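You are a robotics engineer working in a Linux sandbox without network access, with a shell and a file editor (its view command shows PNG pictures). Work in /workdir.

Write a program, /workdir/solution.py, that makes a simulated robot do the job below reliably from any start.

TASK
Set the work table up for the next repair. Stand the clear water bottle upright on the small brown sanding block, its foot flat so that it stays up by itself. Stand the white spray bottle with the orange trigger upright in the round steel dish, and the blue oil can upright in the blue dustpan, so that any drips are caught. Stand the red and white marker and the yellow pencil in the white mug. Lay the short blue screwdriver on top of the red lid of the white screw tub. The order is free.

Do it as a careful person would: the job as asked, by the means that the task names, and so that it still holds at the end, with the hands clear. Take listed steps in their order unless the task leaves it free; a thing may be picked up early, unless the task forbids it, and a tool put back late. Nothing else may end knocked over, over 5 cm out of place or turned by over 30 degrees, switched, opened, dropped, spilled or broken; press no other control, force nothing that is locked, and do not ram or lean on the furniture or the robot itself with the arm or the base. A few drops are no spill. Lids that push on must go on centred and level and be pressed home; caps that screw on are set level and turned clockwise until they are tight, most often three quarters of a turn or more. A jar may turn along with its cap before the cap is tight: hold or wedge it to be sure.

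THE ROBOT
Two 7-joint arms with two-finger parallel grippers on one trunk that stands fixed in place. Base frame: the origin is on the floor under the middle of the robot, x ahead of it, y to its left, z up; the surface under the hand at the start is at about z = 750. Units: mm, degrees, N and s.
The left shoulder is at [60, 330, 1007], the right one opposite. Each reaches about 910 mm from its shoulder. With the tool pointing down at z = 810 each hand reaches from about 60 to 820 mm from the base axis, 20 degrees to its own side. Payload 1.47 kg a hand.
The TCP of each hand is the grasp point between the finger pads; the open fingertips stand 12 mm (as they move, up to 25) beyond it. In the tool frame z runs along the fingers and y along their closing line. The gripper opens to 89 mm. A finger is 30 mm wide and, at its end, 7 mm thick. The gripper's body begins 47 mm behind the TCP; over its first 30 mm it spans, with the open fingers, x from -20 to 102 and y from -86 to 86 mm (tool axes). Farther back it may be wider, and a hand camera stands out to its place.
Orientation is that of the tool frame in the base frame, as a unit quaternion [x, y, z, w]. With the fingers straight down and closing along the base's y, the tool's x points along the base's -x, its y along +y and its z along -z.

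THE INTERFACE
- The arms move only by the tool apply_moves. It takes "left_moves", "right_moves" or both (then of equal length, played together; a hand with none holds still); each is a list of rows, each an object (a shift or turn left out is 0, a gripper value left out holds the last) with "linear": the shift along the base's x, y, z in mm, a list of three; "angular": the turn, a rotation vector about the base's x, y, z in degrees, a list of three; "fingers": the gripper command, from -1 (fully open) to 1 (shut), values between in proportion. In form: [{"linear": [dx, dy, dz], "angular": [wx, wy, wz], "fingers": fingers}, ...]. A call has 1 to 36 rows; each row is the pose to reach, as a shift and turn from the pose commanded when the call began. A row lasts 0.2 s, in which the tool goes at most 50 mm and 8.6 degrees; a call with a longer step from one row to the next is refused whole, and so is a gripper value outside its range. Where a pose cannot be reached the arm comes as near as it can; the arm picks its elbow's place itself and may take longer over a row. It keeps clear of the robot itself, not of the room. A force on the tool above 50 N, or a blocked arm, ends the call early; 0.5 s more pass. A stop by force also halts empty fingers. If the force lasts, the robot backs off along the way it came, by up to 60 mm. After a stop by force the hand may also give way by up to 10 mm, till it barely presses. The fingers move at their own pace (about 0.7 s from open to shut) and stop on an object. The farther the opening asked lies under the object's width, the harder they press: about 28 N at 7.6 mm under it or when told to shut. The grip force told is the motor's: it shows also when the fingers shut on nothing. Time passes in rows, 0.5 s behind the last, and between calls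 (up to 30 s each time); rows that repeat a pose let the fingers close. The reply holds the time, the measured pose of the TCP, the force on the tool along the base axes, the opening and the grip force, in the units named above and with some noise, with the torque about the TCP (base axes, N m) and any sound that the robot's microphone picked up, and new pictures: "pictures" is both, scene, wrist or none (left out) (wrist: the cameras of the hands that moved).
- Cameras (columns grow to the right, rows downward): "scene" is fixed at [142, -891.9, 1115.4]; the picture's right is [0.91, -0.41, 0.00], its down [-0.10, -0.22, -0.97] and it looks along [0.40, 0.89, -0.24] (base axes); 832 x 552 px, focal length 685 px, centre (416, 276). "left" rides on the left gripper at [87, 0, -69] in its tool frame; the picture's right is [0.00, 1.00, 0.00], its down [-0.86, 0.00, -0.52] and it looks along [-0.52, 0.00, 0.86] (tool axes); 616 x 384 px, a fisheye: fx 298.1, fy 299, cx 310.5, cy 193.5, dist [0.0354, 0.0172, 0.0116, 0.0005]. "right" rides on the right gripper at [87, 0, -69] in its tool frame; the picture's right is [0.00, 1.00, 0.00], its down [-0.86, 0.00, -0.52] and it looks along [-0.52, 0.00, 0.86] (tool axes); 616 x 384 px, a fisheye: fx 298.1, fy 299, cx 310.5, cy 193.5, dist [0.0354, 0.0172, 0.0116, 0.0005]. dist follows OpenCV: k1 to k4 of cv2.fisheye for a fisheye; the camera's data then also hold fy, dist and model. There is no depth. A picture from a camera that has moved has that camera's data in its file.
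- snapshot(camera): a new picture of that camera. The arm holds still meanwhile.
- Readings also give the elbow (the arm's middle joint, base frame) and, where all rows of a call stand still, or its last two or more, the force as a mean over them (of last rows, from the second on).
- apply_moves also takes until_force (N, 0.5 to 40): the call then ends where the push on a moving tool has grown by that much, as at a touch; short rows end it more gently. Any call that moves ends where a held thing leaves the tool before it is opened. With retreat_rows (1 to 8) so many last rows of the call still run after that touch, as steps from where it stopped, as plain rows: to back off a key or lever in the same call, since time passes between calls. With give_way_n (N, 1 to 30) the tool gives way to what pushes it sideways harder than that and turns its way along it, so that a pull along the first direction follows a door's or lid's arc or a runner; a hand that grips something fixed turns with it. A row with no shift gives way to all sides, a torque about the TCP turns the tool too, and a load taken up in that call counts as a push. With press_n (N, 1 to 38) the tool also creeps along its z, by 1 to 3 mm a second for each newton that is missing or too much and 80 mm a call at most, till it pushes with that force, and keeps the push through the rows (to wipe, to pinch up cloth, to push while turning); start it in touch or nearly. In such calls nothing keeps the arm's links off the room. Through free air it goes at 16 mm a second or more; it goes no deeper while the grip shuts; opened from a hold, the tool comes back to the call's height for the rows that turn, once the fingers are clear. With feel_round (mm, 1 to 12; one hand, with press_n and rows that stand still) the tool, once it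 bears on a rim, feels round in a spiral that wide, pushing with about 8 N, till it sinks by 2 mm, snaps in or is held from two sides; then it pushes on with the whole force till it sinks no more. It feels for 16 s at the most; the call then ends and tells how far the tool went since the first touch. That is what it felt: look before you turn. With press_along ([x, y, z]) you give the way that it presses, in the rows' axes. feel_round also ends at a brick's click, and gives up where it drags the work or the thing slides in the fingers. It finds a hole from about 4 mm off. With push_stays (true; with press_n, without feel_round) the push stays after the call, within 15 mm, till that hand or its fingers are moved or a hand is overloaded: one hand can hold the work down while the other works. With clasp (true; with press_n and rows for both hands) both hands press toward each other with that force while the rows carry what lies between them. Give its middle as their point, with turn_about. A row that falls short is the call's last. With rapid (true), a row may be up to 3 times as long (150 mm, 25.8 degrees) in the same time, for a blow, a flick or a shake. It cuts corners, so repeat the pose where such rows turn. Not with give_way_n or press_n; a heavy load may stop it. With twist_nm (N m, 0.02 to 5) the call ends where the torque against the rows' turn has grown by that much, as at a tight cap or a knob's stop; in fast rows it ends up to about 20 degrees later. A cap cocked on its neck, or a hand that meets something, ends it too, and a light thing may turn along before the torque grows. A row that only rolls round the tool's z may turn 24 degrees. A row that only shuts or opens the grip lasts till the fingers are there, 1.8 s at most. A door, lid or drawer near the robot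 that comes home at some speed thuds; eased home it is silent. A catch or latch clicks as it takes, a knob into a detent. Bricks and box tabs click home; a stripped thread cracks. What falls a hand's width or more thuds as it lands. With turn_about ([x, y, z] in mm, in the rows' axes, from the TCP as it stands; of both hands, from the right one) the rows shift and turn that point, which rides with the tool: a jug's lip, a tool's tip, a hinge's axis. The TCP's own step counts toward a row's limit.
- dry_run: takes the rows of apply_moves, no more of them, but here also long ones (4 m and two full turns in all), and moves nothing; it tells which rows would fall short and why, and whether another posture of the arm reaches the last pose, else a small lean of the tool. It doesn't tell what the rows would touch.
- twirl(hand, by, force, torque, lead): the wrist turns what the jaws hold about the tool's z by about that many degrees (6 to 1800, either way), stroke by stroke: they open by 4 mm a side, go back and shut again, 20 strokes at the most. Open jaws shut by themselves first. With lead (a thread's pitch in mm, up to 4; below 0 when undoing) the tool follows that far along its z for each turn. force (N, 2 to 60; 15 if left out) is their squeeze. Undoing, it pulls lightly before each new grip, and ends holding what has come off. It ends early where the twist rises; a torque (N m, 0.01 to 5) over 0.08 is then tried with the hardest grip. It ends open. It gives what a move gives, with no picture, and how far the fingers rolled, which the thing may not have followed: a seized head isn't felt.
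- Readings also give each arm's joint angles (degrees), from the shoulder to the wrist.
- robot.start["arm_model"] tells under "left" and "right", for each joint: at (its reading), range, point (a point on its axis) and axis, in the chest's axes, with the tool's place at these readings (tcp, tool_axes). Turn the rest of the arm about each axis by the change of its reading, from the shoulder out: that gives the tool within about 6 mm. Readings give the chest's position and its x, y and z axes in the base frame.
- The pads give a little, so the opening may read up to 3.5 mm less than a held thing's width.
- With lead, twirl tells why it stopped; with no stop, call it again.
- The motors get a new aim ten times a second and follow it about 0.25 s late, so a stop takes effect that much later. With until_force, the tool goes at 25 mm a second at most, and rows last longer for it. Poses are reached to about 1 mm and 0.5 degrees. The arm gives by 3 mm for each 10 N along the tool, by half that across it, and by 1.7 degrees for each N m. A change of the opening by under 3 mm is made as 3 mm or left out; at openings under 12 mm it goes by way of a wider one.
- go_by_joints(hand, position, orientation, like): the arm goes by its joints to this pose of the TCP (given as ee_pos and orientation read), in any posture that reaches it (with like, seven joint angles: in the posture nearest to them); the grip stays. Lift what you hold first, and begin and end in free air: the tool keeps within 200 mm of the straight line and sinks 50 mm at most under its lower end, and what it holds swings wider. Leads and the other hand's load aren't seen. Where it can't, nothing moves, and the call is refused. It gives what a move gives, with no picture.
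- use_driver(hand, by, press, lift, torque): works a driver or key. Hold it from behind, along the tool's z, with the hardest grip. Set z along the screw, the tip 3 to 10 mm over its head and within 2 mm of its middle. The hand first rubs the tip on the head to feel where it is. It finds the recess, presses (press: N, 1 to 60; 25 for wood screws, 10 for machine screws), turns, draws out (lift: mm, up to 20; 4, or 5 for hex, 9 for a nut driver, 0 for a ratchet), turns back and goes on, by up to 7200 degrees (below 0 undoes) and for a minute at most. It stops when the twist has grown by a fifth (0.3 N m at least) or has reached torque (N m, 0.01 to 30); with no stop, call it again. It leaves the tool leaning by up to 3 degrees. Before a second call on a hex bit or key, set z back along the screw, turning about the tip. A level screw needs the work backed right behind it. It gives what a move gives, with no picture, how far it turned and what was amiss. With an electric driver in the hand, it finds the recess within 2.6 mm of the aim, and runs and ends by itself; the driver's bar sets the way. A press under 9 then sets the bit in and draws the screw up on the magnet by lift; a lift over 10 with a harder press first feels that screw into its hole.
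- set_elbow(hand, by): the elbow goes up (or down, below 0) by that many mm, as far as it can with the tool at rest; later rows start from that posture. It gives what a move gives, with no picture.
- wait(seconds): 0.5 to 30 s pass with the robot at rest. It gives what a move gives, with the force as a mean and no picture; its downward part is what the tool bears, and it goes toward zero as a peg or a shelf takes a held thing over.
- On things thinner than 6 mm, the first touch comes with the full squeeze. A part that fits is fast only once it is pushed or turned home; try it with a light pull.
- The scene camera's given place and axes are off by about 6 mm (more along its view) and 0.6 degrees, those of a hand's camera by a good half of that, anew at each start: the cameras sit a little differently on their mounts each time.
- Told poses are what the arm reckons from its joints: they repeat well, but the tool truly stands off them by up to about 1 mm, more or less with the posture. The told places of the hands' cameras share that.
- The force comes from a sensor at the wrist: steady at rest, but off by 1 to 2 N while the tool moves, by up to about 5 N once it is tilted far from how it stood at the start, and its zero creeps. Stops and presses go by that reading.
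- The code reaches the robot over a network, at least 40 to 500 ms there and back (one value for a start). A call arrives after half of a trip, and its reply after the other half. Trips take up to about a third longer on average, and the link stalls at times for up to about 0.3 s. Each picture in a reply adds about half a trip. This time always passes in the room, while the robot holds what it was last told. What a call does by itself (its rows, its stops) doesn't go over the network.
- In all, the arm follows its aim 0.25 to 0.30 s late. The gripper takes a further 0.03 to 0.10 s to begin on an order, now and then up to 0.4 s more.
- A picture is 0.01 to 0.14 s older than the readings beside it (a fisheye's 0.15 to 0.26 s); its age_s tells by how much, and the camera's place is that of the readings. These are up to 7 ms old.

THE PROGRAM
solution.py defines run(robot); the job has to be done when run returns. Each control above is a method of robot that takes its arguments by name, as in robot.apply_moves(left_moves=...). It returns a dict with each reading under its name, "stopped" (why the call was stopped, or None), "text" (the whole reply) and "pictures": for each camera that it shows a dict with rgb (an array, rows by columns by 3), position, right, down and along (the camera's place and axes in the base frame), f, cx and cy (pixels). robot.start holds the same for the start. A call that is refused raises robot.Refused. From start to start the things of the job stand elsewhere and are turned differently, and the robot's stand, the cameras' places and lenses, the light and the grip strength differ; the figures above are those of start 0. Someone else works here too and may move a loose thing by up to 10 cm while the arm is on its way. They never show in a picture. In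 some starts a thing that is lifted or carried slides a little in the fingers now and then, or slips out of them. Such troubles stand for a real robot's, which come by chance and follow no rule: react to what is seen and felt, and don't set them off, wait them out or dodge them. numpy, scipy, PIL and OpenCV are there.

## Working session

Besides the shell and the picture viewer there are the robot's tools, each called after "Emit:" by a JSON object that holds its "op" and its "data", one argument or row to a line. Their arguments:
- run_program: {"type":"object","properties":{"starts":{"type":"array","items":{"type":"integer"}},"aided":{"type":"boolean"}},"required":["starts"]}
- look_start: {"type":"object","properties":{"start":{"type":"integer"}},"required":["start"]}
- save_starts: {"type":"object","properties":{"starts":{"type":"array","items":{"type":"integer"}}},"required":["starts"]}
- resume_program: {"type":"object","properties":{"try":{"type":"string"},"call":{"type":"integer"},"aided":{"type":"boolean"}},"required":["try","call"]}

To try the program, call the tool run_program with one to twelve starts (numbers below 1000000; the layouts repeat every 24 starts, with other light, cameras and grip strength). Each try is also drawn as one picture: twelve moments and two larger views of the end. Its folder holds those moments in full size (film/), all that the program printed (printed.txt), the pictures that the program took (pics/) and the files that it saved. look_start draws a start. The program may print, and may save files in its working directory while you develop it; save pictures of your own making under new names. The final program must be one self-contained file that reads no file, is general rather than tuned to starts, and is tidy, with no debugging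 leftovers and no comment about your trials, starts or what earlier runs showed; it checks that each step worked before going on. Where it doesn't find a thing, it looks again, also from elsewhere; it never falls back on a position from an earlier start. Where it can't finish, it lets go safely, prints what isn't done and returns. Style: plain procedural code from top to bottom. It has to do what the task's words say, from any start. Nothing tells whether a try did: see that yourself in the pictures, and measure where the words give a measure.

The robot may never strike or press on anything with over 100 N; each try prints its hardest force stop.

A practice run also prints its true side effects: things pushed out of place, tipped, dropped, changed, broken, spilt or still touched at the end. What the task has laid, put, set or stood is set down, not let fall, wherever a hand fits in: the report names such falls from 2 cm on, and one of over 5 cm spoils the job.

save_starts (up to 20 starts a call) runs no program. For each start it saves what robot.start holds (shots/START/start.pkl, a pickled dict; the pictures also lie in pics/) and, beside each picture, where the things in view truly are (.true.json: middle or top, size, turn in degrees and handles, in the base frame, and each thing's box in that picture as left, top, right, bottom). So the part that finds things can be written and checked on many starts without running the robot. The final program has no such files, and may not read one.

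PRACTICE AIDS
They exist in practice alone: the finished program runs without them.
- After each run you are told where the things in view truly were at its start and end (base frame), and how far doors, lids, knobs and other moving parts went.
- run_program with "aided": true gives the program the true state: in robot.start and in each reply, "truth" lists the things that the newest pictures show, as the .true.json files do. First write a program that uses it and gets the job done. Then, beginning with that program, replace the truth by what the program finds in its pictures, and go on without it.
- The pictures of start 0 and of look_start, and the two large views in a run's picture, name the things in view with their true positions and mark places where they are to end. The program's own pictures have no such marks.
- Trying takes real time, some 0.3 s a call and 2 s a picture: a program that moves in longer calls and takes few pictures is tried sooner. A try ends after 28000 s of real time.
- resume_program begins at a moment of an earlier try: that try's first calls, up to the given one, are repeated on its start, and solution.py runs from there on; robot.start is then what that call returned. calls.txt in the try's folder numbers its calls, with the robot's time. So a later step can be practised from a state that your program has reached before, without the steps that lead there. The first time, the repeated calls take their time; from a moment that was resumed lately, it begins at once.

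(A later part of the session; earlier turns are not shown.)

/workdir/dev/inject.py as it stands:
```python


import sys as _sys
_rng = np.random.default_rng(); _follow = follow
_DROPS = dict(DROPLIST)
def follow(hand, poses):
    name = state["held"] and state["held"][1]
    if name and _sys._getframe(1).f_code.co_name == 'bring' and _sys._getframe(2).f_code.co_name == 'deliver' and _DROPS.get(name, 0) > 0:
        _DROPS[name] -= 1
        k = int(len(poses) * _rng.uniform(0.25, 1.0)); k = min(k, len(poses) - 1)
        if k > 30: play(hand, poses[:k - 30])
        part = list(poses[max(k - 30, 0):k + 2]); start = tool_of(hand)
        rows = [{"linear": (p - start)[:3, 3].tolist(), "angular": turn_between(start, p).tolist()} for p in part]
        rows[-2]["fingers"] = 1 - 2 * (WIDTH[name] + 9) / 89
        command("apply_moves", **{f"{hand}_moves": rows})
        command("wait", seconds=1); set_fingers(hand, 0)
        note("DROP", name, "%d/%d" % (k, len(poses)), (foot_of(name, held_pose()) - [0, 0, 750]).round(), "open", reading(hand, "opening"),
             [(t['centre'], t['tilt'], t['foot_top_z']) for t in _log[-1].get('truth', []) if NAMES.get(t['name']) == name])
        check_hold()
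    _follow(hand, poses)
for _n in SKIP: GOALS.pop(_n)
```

Emit:
{"op": "run_program", "data": {
  "starts": [0,3,5,12,13,16],
  "aided": true
}}

```text
start 0: the program ran to its end; ended at 616 s after 314 calls; force stops 0; side effects: none; picture: runs/012_start0/film.png
truly, at the start (base frame, mm): marker pen middle [482.0, -269.0, 759.0], turned 73.0 degrees; mug middle [618.0, 0.0, 797.0], turned 0.0 degrees; pencil middle [426.0, -97.0, 754.0], turned 136.0 degrees; oil can middle [630.0, 130.0, 843.0], turned 0.0 degrees; dustpan middle [660.0, -212.0, 782.0], turned -90.0 degrees; stubby screwdriver middle [464.0, 75.0, 765.0], turned -43.0 degrees; lid middle [760.0, -10.0, 816.0], turned -90.0 degrees; water bottle middle [400.0, -410.0, 856.0], turned -90.0 degrees; sanding block middle [360.0, -270.0, 765.0], turned -90.0 degrees; degreaser spray middle [456.0, 404.0, 885.0], turned 130.0 degrees; steel parts dish middle [367.0, 225.0, 771.0], turned -4.0 degrees; lid middle [400.0, -410.0, 960.0], turned -90.0 degrees; degreaser spray trigger middle [479.0, 376.0, 975.0], turned to -0.0 degrees (shut 0.0, open 20.0); screw middle [593.0, 411.0, 900.0], turned 5.0 degrees; base plate middle [606.0, 353.0, 839.0], turned 5.0 degrees; desk fan middle [697.0, 369.0, 841.0], turned 5.0 degrees
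truly, at the end (base frame, mm): marker pen middle [614.0, 13.0, 824.0], turned 32.0 degrees; mug middle [618.0, 0.0, 797.0], turned 0.0 degrees; pencil middle [618.0, -3.0, 827.0], turned 175.0 degrees; oil can middle [630.0, 130.0, 843.0], turned 0.0 degrees; dustpan middle [660.0, -212.0, 782.0], turned -90.0 degrees; stubby screwdriver middle [463.0, 75.0, 765.0], turned -46.0 degrees; lid middle [760.0, -10.0, 816.0], turned -90.0 degrees; water bottle middle [400.0, -410.0, 856.0], turned -90.0 degrees; sanding block middle [360.0, -270.0, 765.0], turned -90.0 degrees; degreaser spray middle [456.0, 404.0, 885.0], turned 130.0 degrees; steel parts dish middle [367.0, 225.0, 771.0], turned -4.0 degrees; lid middle [400.0, -410.0, 960.0], turned -90.0 degrees; degreaser spray trigger middle [479.0, 376.0, 975.0], turned to -0.0 degrees (shut 0.0, open 20.0); base plate middle [606.0, 353.0, 839.0], turned 5.0 degrees; desk fan middle [697.0, 369.0, 841.0], turned 5.0 degrees
truly, parts that move: degreaser spray trigger turns from 0 (shut) to 20 (open) degrees: -0 at the start, -0 to -0 on the way, -0 at the end; speed dial turns from 0 (shut) to 120 (open) degrees: 0 at the start, 0 to 0 on the way, 0 at the end; tilt joint turns from 0 (shut) to 45 (open) degrees: 13.6 at the start, 13.6 to 13.6 on the way, 13.6 at the end
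[30 45s] survey ([], '')
[30 45s] relay marker right 19
[52 112s] plan marker right 9
[68 148s]   ~slid marker pen [35. -1. 52.] -> [ 14.   9. 116.] [456.  26. 760.] tilt 36 open 26.0
[70 159s] DROP marker 15/52 [520.  51.  54.] open 0.0 [([456.0, 26.0, 760.0], 36, [746.0, 773.0])]
Trouble: the marker is not in the right hand (opening 0.0 mm).
[74 164s] update marker 0.16>0.83 136.0 96
[74 164s] plan marker right 10
[88 194s]   ~slid marker pen [38. -1. 51.] -> [ 98.  55. 152.] [555.  51. 760.] tilt 115 open 25.6
[90 206s] DROP marker 27/51 [500.  69.  69.] open 0.0 [([555.0, 52.0, 760.0], 108, [747.0, 773.0])]
Trouble: the marker is not in the right hand (opening 0.0 mm).
[94 210s] update marker 0.04>0.84 120.0 181
[94 210s] plan pencil right 5
[109 238s]   ~slid pencil [35.  1. 70.] -> [ -6.   2. 133.] [475. -90. 754.] tilt 0 open 16.0
[111 248s] DROP pencil 18/56 [565. -70.  37.] open 0.0 [([475.0, -90.0, 754.0], 0, [750.0, 758.0])]
Trouble: the pencil is not in the right hand (opening 0.0 mm).
[115 252s] update pencil 0.20>0.87 88.0 120
[115 252s] plan pencil left 4
[132 283s]   ~slid pencil [44. -1. 62.] -> [ 45.  19. 173.] [469. -10. 754.] tilt 0 open 16.0
[134 294s] DROP pencil 22/44 [498. -90.  41.] open 0.0 [([469.0, -10.0, 754.0], 0, [750.0, 758.0])]
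Trouble: the pencil is not in the left hand (opening 0.0 mm).
[138 299s] update pencil 0.02>0.85 92.0 204
[138 299s] relay marker left 39
[160 361s] plan marker right 9
[179 406s]   ~slid marker pen [38.  1. 51.] -> [147.   1. 106.] [597.   1. 825.] tilt 89 open 25.6
[181 416s] DROP marker 47/52 [607.  -3. 131.] open 0.0 [([597.0, 1.0, 824.0], 90, [757.0, 892.0])]
Trouble: the marker is not in the right hand (opening 0.0 mm).
[185 420s] update marker 0.04>0.61 112.0 127
[185 420s] plan pencil right 24
[202 457s]   ~slid pencil [36.  1. 56.] -> [162. -18. 124.] [618.  -3. 827.] tilt 54 open 16.0
[204 467s] DROP pencil 53/54 [600.   7. 132.] open 0.0 [([618.0, -3.0, 827.0], 54, [756.0, 899.0])]
Trouble: the pencil is not in the right hand (opening 0.0 mm).
[212 479s] update marker 0.12>0.77 76.0 58
[212 479s] update pencil 0.00>1.00 65.0 298
[212 479s] no plan pencil
[212 479s] no plan marker
[237 522s] no plan pencil
[237 522s] no plan marker
[262 552s] no plan pencil
[262 552s] no plan marker
[287 586s] no plan pencil
Not done: the marker is not known to be at the mug.
Not done: the pencil is not known to be at the mug.
real 1222 s, cpu 272, in calls 707

start 3: the program ran to its end; ended at 701 s after 358 calls; force stops 0; side effects: none; picture: runs/012_start3/film.png
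truly, at the start (base frame, mm): marker pen middle [451.0, -181.0, 759.0], turned 69.0 degrees; mug middle [618.0, 50.0, 797.0], turned 0.0 degrees; pencil middle [359.0, 54.0, 754.0], turned -152.0 degrees; oil can middle [689.0, 185.0, 843.0], turned 165.0 degrees; dustpan middle [660.0, -162.0, 782.0], turned -90.0 degrees; stubby screwdriver middle [375.0, 163.0, 765.0], turned 45.0 degrees; lid middle [760.0, 40.0, 816.0], turned -90.0 degrees; water bottle middle [400.0, -360.0, 856.0], turned -90.0 degrees; sanding block middle [360.0, -220.0, 765.0], turned -90.0 degrees; degreaser spray middle [335.0, 579.0, 885.0], turned 82.0 degrees; steel parts dish middle [400.0, 300.0, 771.0], turned -90.0 degrees; lid middle [400.0, -360.0, 960.0], turned -90.0 degrees; degreaser spray trigger middle [329.0, 542.0, 975.0], turned to -0.0 degrees (shut 0.0, open 20.0); base plate middle [606.0, 403.0, 839.0], turned 5.0 degrees; desk fan middle [697.0, 419.0, 841.0], turned 5.0 degrees
truly, at the end (base frame, mm): marker pen middle [735.0, 162.0, 759.0], turned -136.0 degrees; mug middle [618.0, 50.0, 797.0], turned 0.0 degrees; pencil middle [585.0, 40.0, 827.0], turned 30.0 degrees; oil can middle [689.0, 185.0, 843.0], turned 165.0 degrees; dustpan middle [660.0, -162.0, 782.0], turned -90.0 degrees; stubby screwdriver middle [375.0, 163.0, 765.0], turned 45.0 degrees; lid middle [760.0, 40.0, 816.0], turned -90.0 degrees; water bottle middle [400.0, -360.0, 856.0], turned -90.0 degrees; sanding block middle [360.0, -220.0, 765.0], turned -90.0 degrees; degreaser spray middle [335.0, 579.0, 885.0], turned 82.0 degrees; steel parts dish middle [400.0, 300.0, 771.0], turned -90.0 degrees; lid middle [400.0, -360.0, 960.0], turned -90.0 degrees; degreaser spray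 trigger middle [329.0, 542.0, 975.0], turned to -0.0 degrees (shut 0.0, open 20.0); base plate middle [606.0, 403.0, 839.0], turned 5.0 degrees; desk fan middle [697.0, 419.0, 841.0], turned 5.0 degrees
truly, parts that move: degreaser spray trigger turns from 0 (shut) to 20 (open) degrees: -0 at the start, -0 to -0 on the way, -0 at the end; speed dial turns from 0 (shut) to 120 (open) degrees: 0 at the start, 0 to 0 on the way, 0 at the end; tilt joint turns from 0 (shut) to 45 (open) degrees: 13.6 at the start, 13.6 to 13.6 on the way, 13.6 at the end
 stopped in row 6 (left hand): the held thing left the tool; the commanded pose is now the measured one
Trouble: the left arm stopped: stopped in row 6 (left hand): the held thing left the tool; the commanded pose is now the measured one.
[45 110s] update marker 0.52>0.84 136.0 34
[45 110s] plan marker left 16
[59 139s]   ~slid marker pen [38. -0. 52.] -> [115.  18. 189.] [520. -30. 760.] tilt 18 open 26.0
[61 149s] DROP marker 13/26 [522. -61. 108.] open 0.0 [([520.0, -30.0, 759.0], 18, [748.0, 771.0])]
Trouble: the marker is not in the left hand (opening 0.0 mm).
[65 154s] update marker 0.08>0.75 119.0 230
[65 154s] plan pencil left 5
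[80 187s]   ~slid pencil [36.  0. 57.] -> [154.  -3. 121.] [583.  42. 827.] tilt 100 open 16.0
[82 197s] DROP pencil 19/26 [591.  51. 123.] open 0.0 [([583.0, 42.0, 827.0], 100, [755.0, 899.0])]
Trouble: the pencil is not in the left hand (opening 0.0 mm).
[90 209s] update pencil 0.02>0.87 67.0 154
[90 209s] plan pencil left 4
[106 241s]   ~slid pencil [33. -1. 69.] -> [145.   1. 100.] [584.  42. 827.] tilt 96 open 16.8
[108 248s] DROP pencil 4/14 [620.  64. 120.] open 0.0 [([584.0, 42.0, 827.0], 96, [755.0, 899.0])]
Trouble: the pencil is not in the left hand (opening 0.0 mm).
[117 263s] update pencil 0.00>0.83 62.0 116
[117 263s] relay marker right 20
[139 334s] plan marker right 15
[153 367s]   ~slid marker pen [37. -0. 52.] -> [ 161. -166.  209.] [727. 154. 766.] tilt 147 open 26.0
[154 375s]   ~slid marker pen [ 161. -166.  209.] -> [ 164. -176.  217.] [735. 162. 759.] tilt 144 open 26.0
[155 378s] DROP marker 19/26 [590.  41. 138.] open 0.0 [([735.0, 162.0, 759.0], 144, [745.0, 773.0])]
Trouble: the marker is not in the right hand (opening 0.0 mm).
[188 433s] search marker 0.80
[188 433s] no plan marker
[188 433s] plan pencil right 5
[194 463s] update pencil 0.91>1.12 46.0 40
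Trouble: the pencil has been moved.
[194 463s] plan pencil left 5
[213 497s]   ~slid pencil [32.  0. 68.] -> [158.   3. 123.] [584.  40. 827.] tilt 99 open 16.4
[215 506s] DROP pencil 12/14 [614.  59. 132.] open 0.0 [([584.0, 40.0, 827.0], 99, [755.0, 900.0])]
Trouble: the pencil is not in the left hand (opening 0.0 mm).
[224 518s] update pencil 0.01>0.92 59.0 155
[249 546s] no plan marker
[249 546s] plan pencil left 4
[272 592s] slide pencil 50 1.05 [-13. -10. -23.]
[281 608s] update pencil 0.16>0.84 34.0 62
[306 640s] no plan marker
[331 672s] no plan marker
Not done: the marker is not known to be at the mug.
real 1316 s, cpu 312, in calls 777

start 5: the program ran to its end; ended at 602 s after 243 calls; force stops 0; side effects: none; picture: runs/012_start5/film.png
truly, at the start (base frame, mm): marker pen middle [487.0, -185.0, 759.0], turned -88.0 degrees; mug middle [596.0, -64.0, 797.0], turned -114.0 degrees; pencil middle [438.0, 57.0, 754.0], turned 78.0 degrees; oil can middle [637.0, 184.0, 843.0], turned -7.0 degrees; dustpan middle [674.0, -344.0, 782.0], turned 101.0 degrees; stubby screwdriver middle [377.0, 76.0, 765.0], turned 96.0 degrees; lid middle [760.0, -10.0, 816.0], turned -90.0 degrees; water bottle middle [400.0, -410.0, 856.0], turned -90.0 degrees; sanding block middle [360.0, -270.0, 765.0], turned -90.0 degrees; degreaser spray middle [394.0, 443.0, 885.0], turned -111.0 degrees; steel parts dish middle [400.0, 267.0, 771.0], turned -179.0 degrees; lid middle [400.0, -410.0, 960.0], turned -90.0 degrees; base plate middle [606.0, 353.0, 839.0], turned 5.0 degrees; desk fan middle [697.0, 369.0, 841.0], turned 5.0 degrees
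truly, at the end (base frame, mm): marker pen middle [609.0, -32.0, 822.0], turned 71.0 degrees; mug middle [596.0, -64.0, 797.0], turned -114.0 degrees; pencil middle [594.0, -66.0, 829.0], turned 89.0 degrees; oil can middle [637.0, 184.0, 843.0], turned -7.0 degrees; dustpan middle [674.0, -344.0, 782.0], turned 101.0 degrees; stubby screwdriver middle [377.0, 76.0, 765.0], turned 96.0 degrees; lid middle [760.0, -10.0, 816.0], turned -90.0 degrees; water bottle middle [400.0, -410.0, 856.0], turned -90.0 degrees; sanding block middle [360.0, -270.0, 765.0], turned -90.0 degrees; degreaser spray middle [394.0, 443.0, 885.0], turned -111.0 degrees; steel parts dish middle [400.0, 267.0, 771.0], turned -179.0 degrees; lid middle [400.0, -410.0, 960.0], turned -90.0 degrees; degreaser spray trigger middle [407.0, 478.0, 975.0], turned to -0.0 degrees (shut 0.0, open 20.0); base plate middle [606.0, 353.0, 839.0], turned 5.0 degrees; desk fan middle [697.0, 369.0, 841.0], turned 5.0 degrees
truly, parts that move: degreaser spray trigger turns from 0 (shut) to 20 (open) degrees: -0 at the start, -0 to -0 on the way, -0 at the end; tilt joint turns from 0 (shut) to 45 (open) degrees: 13.6 at the start, 13.6 to 13.6 on the way, 13.6 at the end; speed dial turns from 0 (shut) to 120 (open) degrees: 0 at the start, 0 to 0 on the way, 0 at the end
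is not in the right hand (opening 0.0 mm).
[50 117s] update marker 0.03>0.72 116.0 262
[50 117s] plan marker right 8
[65 169s]   ~slid marker pen [35.  1. 52.] -> [ 18.  12. 211.] [500. -48. 758.] tilt 36 open 25.6
[67 179s] DROP marker 12/26 [ 534. -156.   94.] open 0.0 [([500.0, -48.0, 758.0], 36, [745.0, 772.0])]
Trouble: the marker is not in the right hand (opening 0.0 mm).
[71 184s] update marker 0.08>0.80 109.0 224
[71 184s] plan pencil left 6
[88 219s]   ~moved marker pen [500. -48. 758.] -> [506. -47. 759.] tilt 1 yaw -83.0
[88 219s]   ~slid pencil [36.  1. 56.] -> [  6. -76. 181.] [430.  -2. 754.] tilt 14 open 16.0
[90 229s] DROP pencil 10/26 [536.  83.  64.] open 0.0 [([430.0, -2.0, 754.0], 0, [750.0, 758.0])]
Trouble: the pencil is not in the left hand (opening 0.0 mm).
[94 235s] update pencil 0.00>0.82 52.0 191
[94 235s] plan pencil right 5
[111 267s]   ~moved marker pen [506. -47. 759.] -> [509. -47. 758.] tilt 36 yaw -75.0
[111 267s]   ~slid pencil [35.  1. 56.] -> [  3.  -0. 251.] [451. -67. 764.] tilt 50 open 16.0
[113 280s] DROP pencil 26/54 [594. -83. 119.] open 0.0 [([451.0, -66.0, 763.0], 50, [748.0, 779.0])]
Trouble: the pencil is not in the right hand (opening 0.0 mm).
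[117 285s] update pencil 0.06>0.86 82.0 276
[117 285s] plan marker right 10
[122 296s] update marker 0.23>0.78 63.0 17
[129 326s]   ~moved pencil [451. -66. 763.] -> [450. -67. 783.] tilt 50 yaw 25.0
[132 328s]   ~slid marker pen [36.  2. 52.] -> [ 74.   8. 250.] [534.  21. 759.] tilt 18 open 25.6
[132 328s]   ~moved pencil [450. -67. 783.] -> [ 417. -127.  754.] tilt 144 yaw -19.0
[134 340s] DROP marker 16/27 [567. -91. 120.] open 0.0 [([534.0, 21.0, 759.0], 18, [747.0, 770.0])]
Trouble: the marker is not in the right hand (opening 0.0 mm).
[138 345s] update pencil 0.00>0.76 43.0 133
[138 345s] update marker 0.06>0.75 117.0 285
[138 345s] relay marker right 11
[160 425s] plan marker left 8
[188 491s] update marker 0.34>0.80 75.0 34
[188 491s] plan pencil left 12
[205 520s]   ~slid pencil [28. -1. 64.] -> [-34.   6. 151.] [ 417. -138.  754.] tilt 144 open 16.0
[207 530s] DROP pencil 14/50 [ 495. -193.   89.] open 0.0 [([417.0, -138.0, 754.0], 144, [748.0, 759.0])]
Trouble: the pencil is not in the left hand (opening 0.0 mm).
[211 535s] update pencil 0.20>0.86 89.0 128
[211 535s] plan pencil right 11
[233 587s] touch pencil True [ 0.6  0.  -4.3]
[239 595s] update pencil 0.71>1.19 48.0 173
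Done: all six things were seen in their places.
real 1180 s, cpu 269, in calls 663

start 12: the program ran to its end; ended at 611 s after 294 calls; force stops 0; side effects: none; picture: runs/012_start12/film.png
truly, at the start (base frame, mm): marker pen middle [640.0, -116.0, 759.0], turned -15.0 degrees; mug middle [595.0, -4.0, 797.0], turned -27.0 degrees; pencil middle [374.0, -16.0, 754.0], turned 0.0 degrees; oil can middle [687.0, 161.0, 843.0], turned -163.0 degrees; dustpan middle [634.0, -313.0, 782.0], turned -7.0 degrees; stubby screwdriver middle [328.0, 92.0, 765.0], turned 56.0 degrees; lid middle [760.0, -10.0, 816.0], turned -90.0 degrees; water bottle middle [400.0, -410.0, 856.0], turned -90.0 degrees; sanding block middle [360.0, -270.0, 765.0], turned -90.0 degrees; degreaser spray middle [516.0, 468.0, 885.0], turned -82.0 degrees; steel parts dish middle [424.0, 278.0, 771.0], turned 159.0 degrees; lid middle [400.0, -410.0, 960.0], turned -90.0 degrees; degreaser spray trigger middle [511.0, 505.0, 975.0], turned to -0.0 degrees (shut 0.0, open 20.0); base plate middle [606.0, 353.0, 839.0], turned 5.0 degrees
truly, at the end (base frame, mm): marker pen middle [562.0, 2.0, 821.0], turned 22.0 degrees; mug middle [595.0, -4.0, 797.0], turned -27.0 degrees; pencil middle [582.0, 25.0, 830.0], turned 109.0 degrees; oil can middle [687.0, 161.0, 843.0], turned -163.0 degrees; dustpan middle [634.0, -313.0, 782.0], turned -7.0 degrees; stubby screwdriver middle [328.0, 92.0, 765.0], turned 56.0 degrees; lid middle [760.0, -10.0, 816.0], turned -90.0 degrees; water bottle middle [400.0, -410.0, 856.0], turned -90.0 degrees; sanding block middle [360.0, -270.0, 765.0], turned -90.0 degrees; degreaser spray middle [516.0, 468.0, 885.0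], turned -82.0 degrees; steel parts dish middle [424.0, 278.0, 771.0], turned 159.0 degrees; lid middle [400.0, -410.0, 960.0], turned -90.0 degrees; degreaser spray trigger middle [511.0, 505.0, 975.0], turned to -0.0 degrees (shut 0.0, open 20.0); base plate middle [606.0, 353.0, 839.0], turned 5.0 degrees; desk fan middle [697.0, 369.0, 841.0], turned 5.0 degrees
truly, parts that move: degreaser spray trigger turns from 0 (shut) to 20 (open) degrees: -0 at the start, -0 to -0 on the way, -0 at the end; speed dial turns from 0 (shut) to 120 (open) degrees: 0 at the start, 0 to 0 on the way, 0 at the end; tilt joint turns from 0 (shut) to 45 (open) degrees: 13.6 at the start, 13.6 to 13.6 on the way, 13.6 at the end
d marker pen [38.  0. 51.] -> [  6. -10. 137.] [476.   2. 760.] tilt 72 open 25.6
[95 230s] DROP marker 9/26 [507. -78.  56.] open 0.0 [([476.0, 2.0, 760.0], 72, [747.0, 773.0])]
Trouble: the marker is not in the right hand (opening 0.0 mm).
[99 235s] update marker 0.07>0.83 111.0 133
[99 235s] plan pencil left 5
[115 265s] slide pencil 19 0.86 [-2.  1. -9.]
[116 265s]   ~slid pencil [30. -0. 61.] -> [ 58.  -0. 230.] [499.  68. 763.] tilt 42 open 16.0
[118 276s] DROP pencil 27/46 [469. -22.  77.] open 0.0 [([499.0, 68.0, 763.0], 42, [748.0, 778.0])]
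Trouble: the pencil is not in the left hand (opening 0.0 mm).
[122 281s] update pencil 0.19>0.82 82.0 282
[122 281s] plan pencil left 9
[137 307s]   ~slid pencil [42. -0. 49.] -> [130.  24. 178.] [473.  29. 769.] tilt 18 open 16.4
[139 317s] DROP pencil 16/30 [480.   2.  91.] open 0.0 [([474.0, 28.0, 769.0], 14, [749.0, 788.0])]
Trouble: the pencil is not in the left hand (opening 0.0 mm).
[143 321s] update pencil 0.00>0.80 85.0 269
[143 321s] plan marker right 16
[157 360s]   ~moved pencil [474.  28. 769.] -> [478.  30. 797.] tilt 33 yaw -144.0
[159 362s] update pencil 0.25>0.88 71.0 60
[160 362s]   ~slid marker pen [30. -0. 57.] -> [-96.  -5. 214.] [408.  -9. 760.] tilt 36 open 25.6
[160 362s]   ~moved pencil [478.  30. 797.] -> [548.  75. 754.] tilt 18 yaw -133.0
[162 376s] DROP marker 23/54 [561.  60. 125.] open 0.0 [([408.0, -9.0, 760.0], 36, [746.0, 773.0])]
Trouble: the marker is not in the right hand (opening 0.0 mm).
[166 381s] update pencil 0.19>0.85 59.0 114
[166 381s] update marker 0.08>0.82 129.0 251
[166 381s] plan marker left 8
[195 445s] update marker 0.12>0.65 63.0 37
[195 445s] plan pencil right 11
[213 474s] slide pencil 18 0.86 [ -1.  -0. -10.]
[215 477s]   ~slid pencil [29. -0. 77.] -> [118.  12. 163.] [568. -25. 843.] tilt 94 open 16.0
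[217 487s] DROP pencil 32/43 [572.  -8. 138.] open 0.0 [([568.0, -25.0, 843.0], 94, [757.0, 929.0])]
Trouble: the pencil is not in the right hand (opening 0.0 mm).
Trouble: the right arm fell short of its aim.
[247 522s] search pencil 1.16
[247 522s] plan pencil right 6
[252 535s] update marker 0.33>0.69 71.0 40
Trouble: the pencil is not in the right hand (opening 0.0 mm).
[262 555s] update pencil 0.80>1.21 48.0 50
[262 555s] plan pencil left 11
[269 566s] update pencil 1.02>1.29 43.0 12
[284 598s] touch pencil True [ 0.2 -0.2  7.1]
[290 606s] update pencil 0.04>1.35 60.0 49
Done: all six things were seen in their places.
real 1225 s, cpu 270, in calls 708

start 13: the program ran to its end; ended at 645 s after 316 calls; force stops 0; side effects: none; picture: runs/012_start13/film.png
truly, at the start (base frame, mm): marker pen middle [484.0, -99.0, 759.0], turned 29.0 degrees; mug middle [515.0, 19.0, 797.0], turned 19.0 degrees; pencil middle [319.0, -167.0, 754.0], turned -166.0 degrees; oil can middle [580.0, 130.0, 843.0], turned 0.0 degrees; dustpan middle [618.0, -344.0, 782.0], turned 7.0 degrees; stubby screwdriver middle [273.0, -12.0, 765.0], turned -103.0 degrees; lid middle [710.0, -10.0, 816.0], turned -90.0 degrees; water bottle middle [350.0, -410.0, 856.0], turned -90.0 degrees; sanding block middle [310.0, -270.0, 765.0], turned -90.0 degrees; degreaser spray middle [403.0, 488.0, 885.0], turned 57.0 degrees; steel parts dish middle [334.0, 233.0, 771.0], turned -50.0 degrees; lid middle [350.0, -410.0, 960.0], turned -90.0 degrees; degreaser spray trigger middle [383.0, 457.0, 975.0], turned to -0.0 degrees (shut 0.0, open 20.0); screw middle [543.0, 411.0, 900.0], turned 5.0 degrees; base plate middle [556.0, 353.0, 839.0], turned 5.0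 degrees; desk fan middle [647.0, 369.0, 841.0], turned 5.0 degrees
truly, at the end (base frame, mm): marker pen middle [498.0, 23.0, 819.0], turned 47.0 degrees; mug middle [515.0, 19.0, 797.0], turned 19.0 degrees; pencil middle [520.0, 9.0, 830.0], turned -40.0 degrees; oil can middle [580.0, 130.0, 843.0], turned 0.0 degrees; dustpan middle [618.0, -344.0, 782.0], turned 7.0 degrees; stubby screwdriver middle [273.0, -12.0, 765.0], turned -103.0 degrees; lid middle [710.0, -10.0, 816.0], turned -90.0 degrees; water bottle middle [350.0, -410.0, 856.0], turned -90.0 degrees; sanding block middle [310.0, -270.0, 765.0], turned -90.0 degrees; degreaser spray middle [403.0, 488.0, 885.0], turned 57.0 degrees; steel parts dish middle [334.0, 233.0, 771.0], turned -50.0 degrees; lid middle [350.0, -410.0, 960.0], turned -90.0 degrees; degreaser spray trigger middle [383.0, 457.0, 975.0], turned to -0.0 degrees (shut 0.0, open 20.0); base plate middle [556.0, 353.0, 839.0], turned 5.0 degrees; desk fan middle [647.0, 369.0, 841.0], turned 5.0 degrees
truly, parts that move: degreaser spray trigger turns from 0 (shut) to 20 (open) degrees: -0 at the start, -0 to -0 on the way, -0 at the end; tilt joint turns from 0 (shut) to 45 (open) degrees: 13.6 at the start, 13.6 to 13.6 on the way, 13.6 at the end; speed dial turns from 0 (shut) to 120 (open) degrees: 0 at the start, 0 to 0 on the way, 0 at the end
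128
[74 176s] plan pencil left 19
[92 211s]   ~slid pencil [28.  1. 63.] -> [161.  14. 125.] [481.   3. 828.] tilt 122 open 16.4
[94 221s] DROP pencil 23/28 [519.   1. 137.] open 0.0 [([481.0, 3.0, 828.0], 122, [755.0, 901.0])]
Trouble: the pencil is not in the left hand (opening 0.0 mm).
[103 234s] update pencil 0.01>1.00 68.0 161
[103 234s] plan pencil left 18
[119 264s]   ~slid pencil [31. -4. 66.] -> [223. -17. 113.] [463. -46. 764.] tilt 74 open 16.7
[120 268s]   ~slid pencil [223. -17. 113.] -> [233. -17. 116.] [462. -46. 754.] tilt 72 open 16.7
[121 272s] DROP pencil 7/14 [520.  -7. 127.] open 0.0 [([462.0, -46.0, 754.0], 72, [749.0, 759.0])]
Trouble: the pencil is not in the left hand (opening 0.0 mm).
[125 276s] update pencil 0.00>0.81 72.0 307
[125 276s] plan marker right 8
[142 332s] slide marker 25 0.67 [ 2. -9. -6.]
Trouble: the right hand finds no way to set the marker down.
[146 347s] touch marker True [ 0.2 -0.5  4.4]
[150 352s] plan marker right 8
[160 385s]   ~moved marker pen [ 430. -159.  762.] -> [ 431. -160.  759.] tilt 144 yaw 120.0
[161 387s] STOPPED stopped in row 7 (right hand): the held thing left the tool; the commanded pose is now the measured one
Trouble: the right arm stopped: stopped in row 7 (right hand): the held thing left the tool; the commanded pose is now the measured one.
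[165 394s] update marker 0.19>0.81 113.0 39
[165 394s] plan pencil right 5
[183 432s]   ~slid pencil [35.  0. 71.] -> [139. -20. 130.] [518.   9. 829.] tilt 56 open 16.1
[185 442s] DROP pencil 47/57 [487.  11. 120.] open 0.0 [([518.0, 9.0, 829.0], 56, [756.0, 902.0])]
Trouble: the pencil is not in the right hand (opening 0.0 mm).
[189 446s] update pencil 0.00>1.33 82.0 142
[189 446s] no plan pencil
[189 446s] plan marker left 11
[208 482s]   ~slid marker pen [36.  2. 50.] -> [131.  -1. 123.] [500.  13. 821.] tilt 92 open 25.7
[209 490s]   ~slid marker pen [131.  -1. 123.] -> [130.   8. 127.] [498.  23. 819.] tilt 101 open 25.7
[210 493s] DROP marker 26/34 [494.   9. 121.] open 0.0 [([498.0, 23.0, 819.0], 101, [755.0, 884.0])]
Trouble: the marker is not in the left hand (opening 0.0 mm).
[214 497s] update marker 0.07>0.78 110.0 154
[214 497s] no plan marker
[239 537s] search pencil 1.48
[239 537s] no plan pencil
[239 537s] no plan marker
[264 580s] no plan pencil
[264 580s] no plan marker
[289 612s] no plan pencil
Not done: the marker is not known to be at the mug.
Not done: the pencil is not known to be at the mug.
real 1232 s, cpu 288, in calls 717

start 16: the program ran to its end; ended at 762 s after 339 calls; force stops 0; side effects: mug tipped; mug was pushed out of place; marker was dropped, not set down; pencil was dropped, not set down; picture: runs/012_start16/film.png
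truly, at the start (base frame, mm): marker pen middle [372.0, -117.0, 759.0], turned -71.0 degrees; mug middle [618.0, 0.0, 797.0], turned 0.0 degrees; pencil middle [464.0, 17.0, 754.0], turned -22.0 degrees; oil can middle [682.0, 163.0, 843.0], turned 1.0 degrees; dustpan middle [660.0, -212.0, 782.0], turned -90.0 degrees; stubby screwdriver middle [479.0, 98.0, 765.0], turned -1.0 degrees; lid middle [760.0, -10.0, 816.0], turned -90.0 degrees; water bottle middle [400.0, -410.0, 856.0], turned -90.0 degrees; sanding block middle [360.0, -270.0, 765.0], turned -90.0 degrees; degreaser spray middle [389.0, 574.0, 885.0], turned -56.0 degrees; steel parts dish middle [419.0, 278.0, 771.0], turned 176.0 degrees; lid middle [400.0, -410.0, 960.0], turned -90.0 degrees; base plate middle [606.0, 353.0, 839.0], turned 5.0 degrees
truly, at the end (base frame, mm): marker pen middle [439.0, -81.0, 758.0], turned -151.0 degrees; mug middle [655.0, -6.0, 795.0], turned 23.0 degrees; pencil middle [576.0, 64.0, 754.0], turned -83.0 degrees; oil can middle [682.0, 163.0, 843.0], turned 1.0 degrees; dustpan middle [662.0, -215.0, 782.0], turned -91.0 degrees; stubby screwdriver middle [477.0, 99.0, 763.0], turned 3.0 degrees; lid middle [762.0, -10.0, 816.0], turned -90.0 degrees; water bottle middle [400.0, -410.0, 856.0], turned -90.0 degrees; sanding block middle [360.0, -270.0, 765.0], turned -90.0 degrees; degreaser spray middle [389.0, 574.0, 885.0], turned -56.0 degrees; steel parts dish middle [419.0, 278.0, 771.0], turned 176.0 degrees; lid middle [400.0, -410.0, 960.0], turned -90.0 degrees; degreaser spray trigger middle [368.0, 604.0, 975.0], turned to -0.0 degrees (shut 0.0, open 20.0); base plate middle [606.0, 353.0, 839.0], turned 5.0 degrees; desk fan middle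 [697.0, 369.0, 841.0], turned 5.0 degrees
truly, parts that move: speed dial turns from 0 (shut) to 120 (open) degrees: 0 at the start, 0 to 0 on the way, 0 at the end; tilt joint turns from 0 (shut) to 45 (open) degrees: 13.6 at the start, 13.6 to 13.6 on the way, 13.6 at the end; degreaser spray trigger turns from 0 (shut) to 20 (open) degrees: -0 at the start, -0 to -0 on the way, -0 at the end
  ~moved pencil [471.  22. 762.] -> [471.  22. 779.] tilt 28 yaw 167.0
[146 311s] update pencil 0.21>0.85 92.0 54
[147 311s]   ~moved mug [618.   0. 797.] -> [652.  -6. 795.] tilt 41 yaw 3.0
[147 311s]   ~moved pencil [471.  22. 779.] -> [459.  22. 754.] tilt 18 yaw 164.0
[148 324s]   ~slid marker pen [37.  1. 53.] -> [218. 118. 111.] [481. -31. 759.] tilt 125 open 25.5
[148 324s]   ~moved pencil [459.  22. 754.] -> [462.  37. 754.] tilt 162 yaw 165.0
[148 324s]   ~moved dustpan [ 660. -212.  782.] -> [ 662. -215.  782.] tilt 0 yaw -91.0
[150 334s] DROP marker 49/54 [599.   9. 132.] open 0.0 [([487.0, -28.0, 759.0], 179, [749.0, 768.0])]
Trouble: the marker is not in the right hand (opening 0.0 mm).
[154 339s] update pencil 0.00>0.81 46.0 53
[154 339s] update marker 0.07>0.72 120.0 291
[154 339s] plan marker right 18
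[169 385s]   ~slid marker pen [37. -0. 51.] -> [228. -20.  97.] [547.  13. 758.] tilt 162 open 25.5
[169 385s]   ~moved pencil [462.  37. 754.] -> [353.  -2. 754.] tilt 52 yaw 96.0
[171 398s] DROP marker 26/28 [604.  -4. 132.] open 0.0 [([547.0, 13.0, 758.0], 162, [746.0, 771.0])]
Trouble: the marker is not in the right hand (opening 0.0 mm).
[175 402s] update marker 0.04>0.69 96.0 274
[175 402s] plan pencil right 5
[180 420s] update pencil 0.00>0.80 93.0 215
Trouble: the pencil has been moved.
[180 420s] plan pencil right 6
[197 454s]   ~slid pencil [35.  1. 55.] -> [145. -39. 247.] [577.  65. 758.] tilt 32 open 16.1
[199 464s] DROP pencil 38/52 [569. -33. 120.] open 0.0 [([576.0, 64.0, 754.0], 36, [748.0, 759.0])]
Trouble: the pencil is not in the right hand (opening 0.0 mm).
[203 469s] update pencil 0.01>0.76 76.0 291
[203 469s] plan marker left 21
Trouble: the marker could not be set down at the mug.
[224 527s] carried marker 50 elbow -44.1
[231 538s] update mug 0.15>0.50 101.0 106
[256 570s] search mug 0.64
[256 570s] no plan marker
[256 570s] plan pencil left 35
Trouble: the left arm has no clear way.
[257 593s] plan pencil left 35
Trouble: the left arm has no clear way.
[283 636s] no plan marker
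[283 636s] plan pencil left 35
Trouble: the left arm has no clear way.
[284 660s] plan pencil left 35
Trouble: the left arm has no clear way.
[310 703s] no plan marker
[310 703s] plan pencil left 35
Trouble: the left arm has no clear way.
[311 720s] plan pencil left 35
Trouble: the left arm has no clear way.
Not done: the marker is not known to be at the mug.
Not done: the pencil is not known to be at the mug.
real 1473 s, cpu 369, in calls 857
```

```bash
cd /workdir; ls; ls runs | tail -20; wc -l src/*.py; cat dev/build.py
```

```text
dev
pics
runs
shots
solution.py
src
start0
010_start116
010_start117
010_start118
010_start127
011_start119
011_start120
011_start121
011_start122
011_start123
011_start124
011_start125
011_start126
011_start128
011_start129
012_start0
012_start12
012_start13
012_start16
012_start3
012_start5
  177 src/a_base.py
  264 src/b_arm.py
  427 src/c_see.py
  259 src/d_plan.py
  241 src/e_steps.py
 1368 total
import sys,glob
mode=sys.argv[1]
R=lambda f:open('/workdir/'+f).read()
s=''.join(open(p).read().rstrip('\n')+'\n\n\n' for p in sorted(glob.glob('/workdir/src/[a-e]_*.py'))).rstrip('\n')+'\n'
if mode!='final': s+='\n\n'+R('dev/truth.py')+R('dev/logwrap.py')
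else: s=''.join(l for l in s.splitlines(True) if not l.strip().startswith('note('))
if mode=='inject': s+=R('dev/inject.py').replace('DROPLIST',sys.argv[2]).replace('SKIP',sys.argv[3])
compile(s,'solution','exec');open('/workdir/solution.py','w').write(s);print(mode,len(s.splitlines()),'lines')
```

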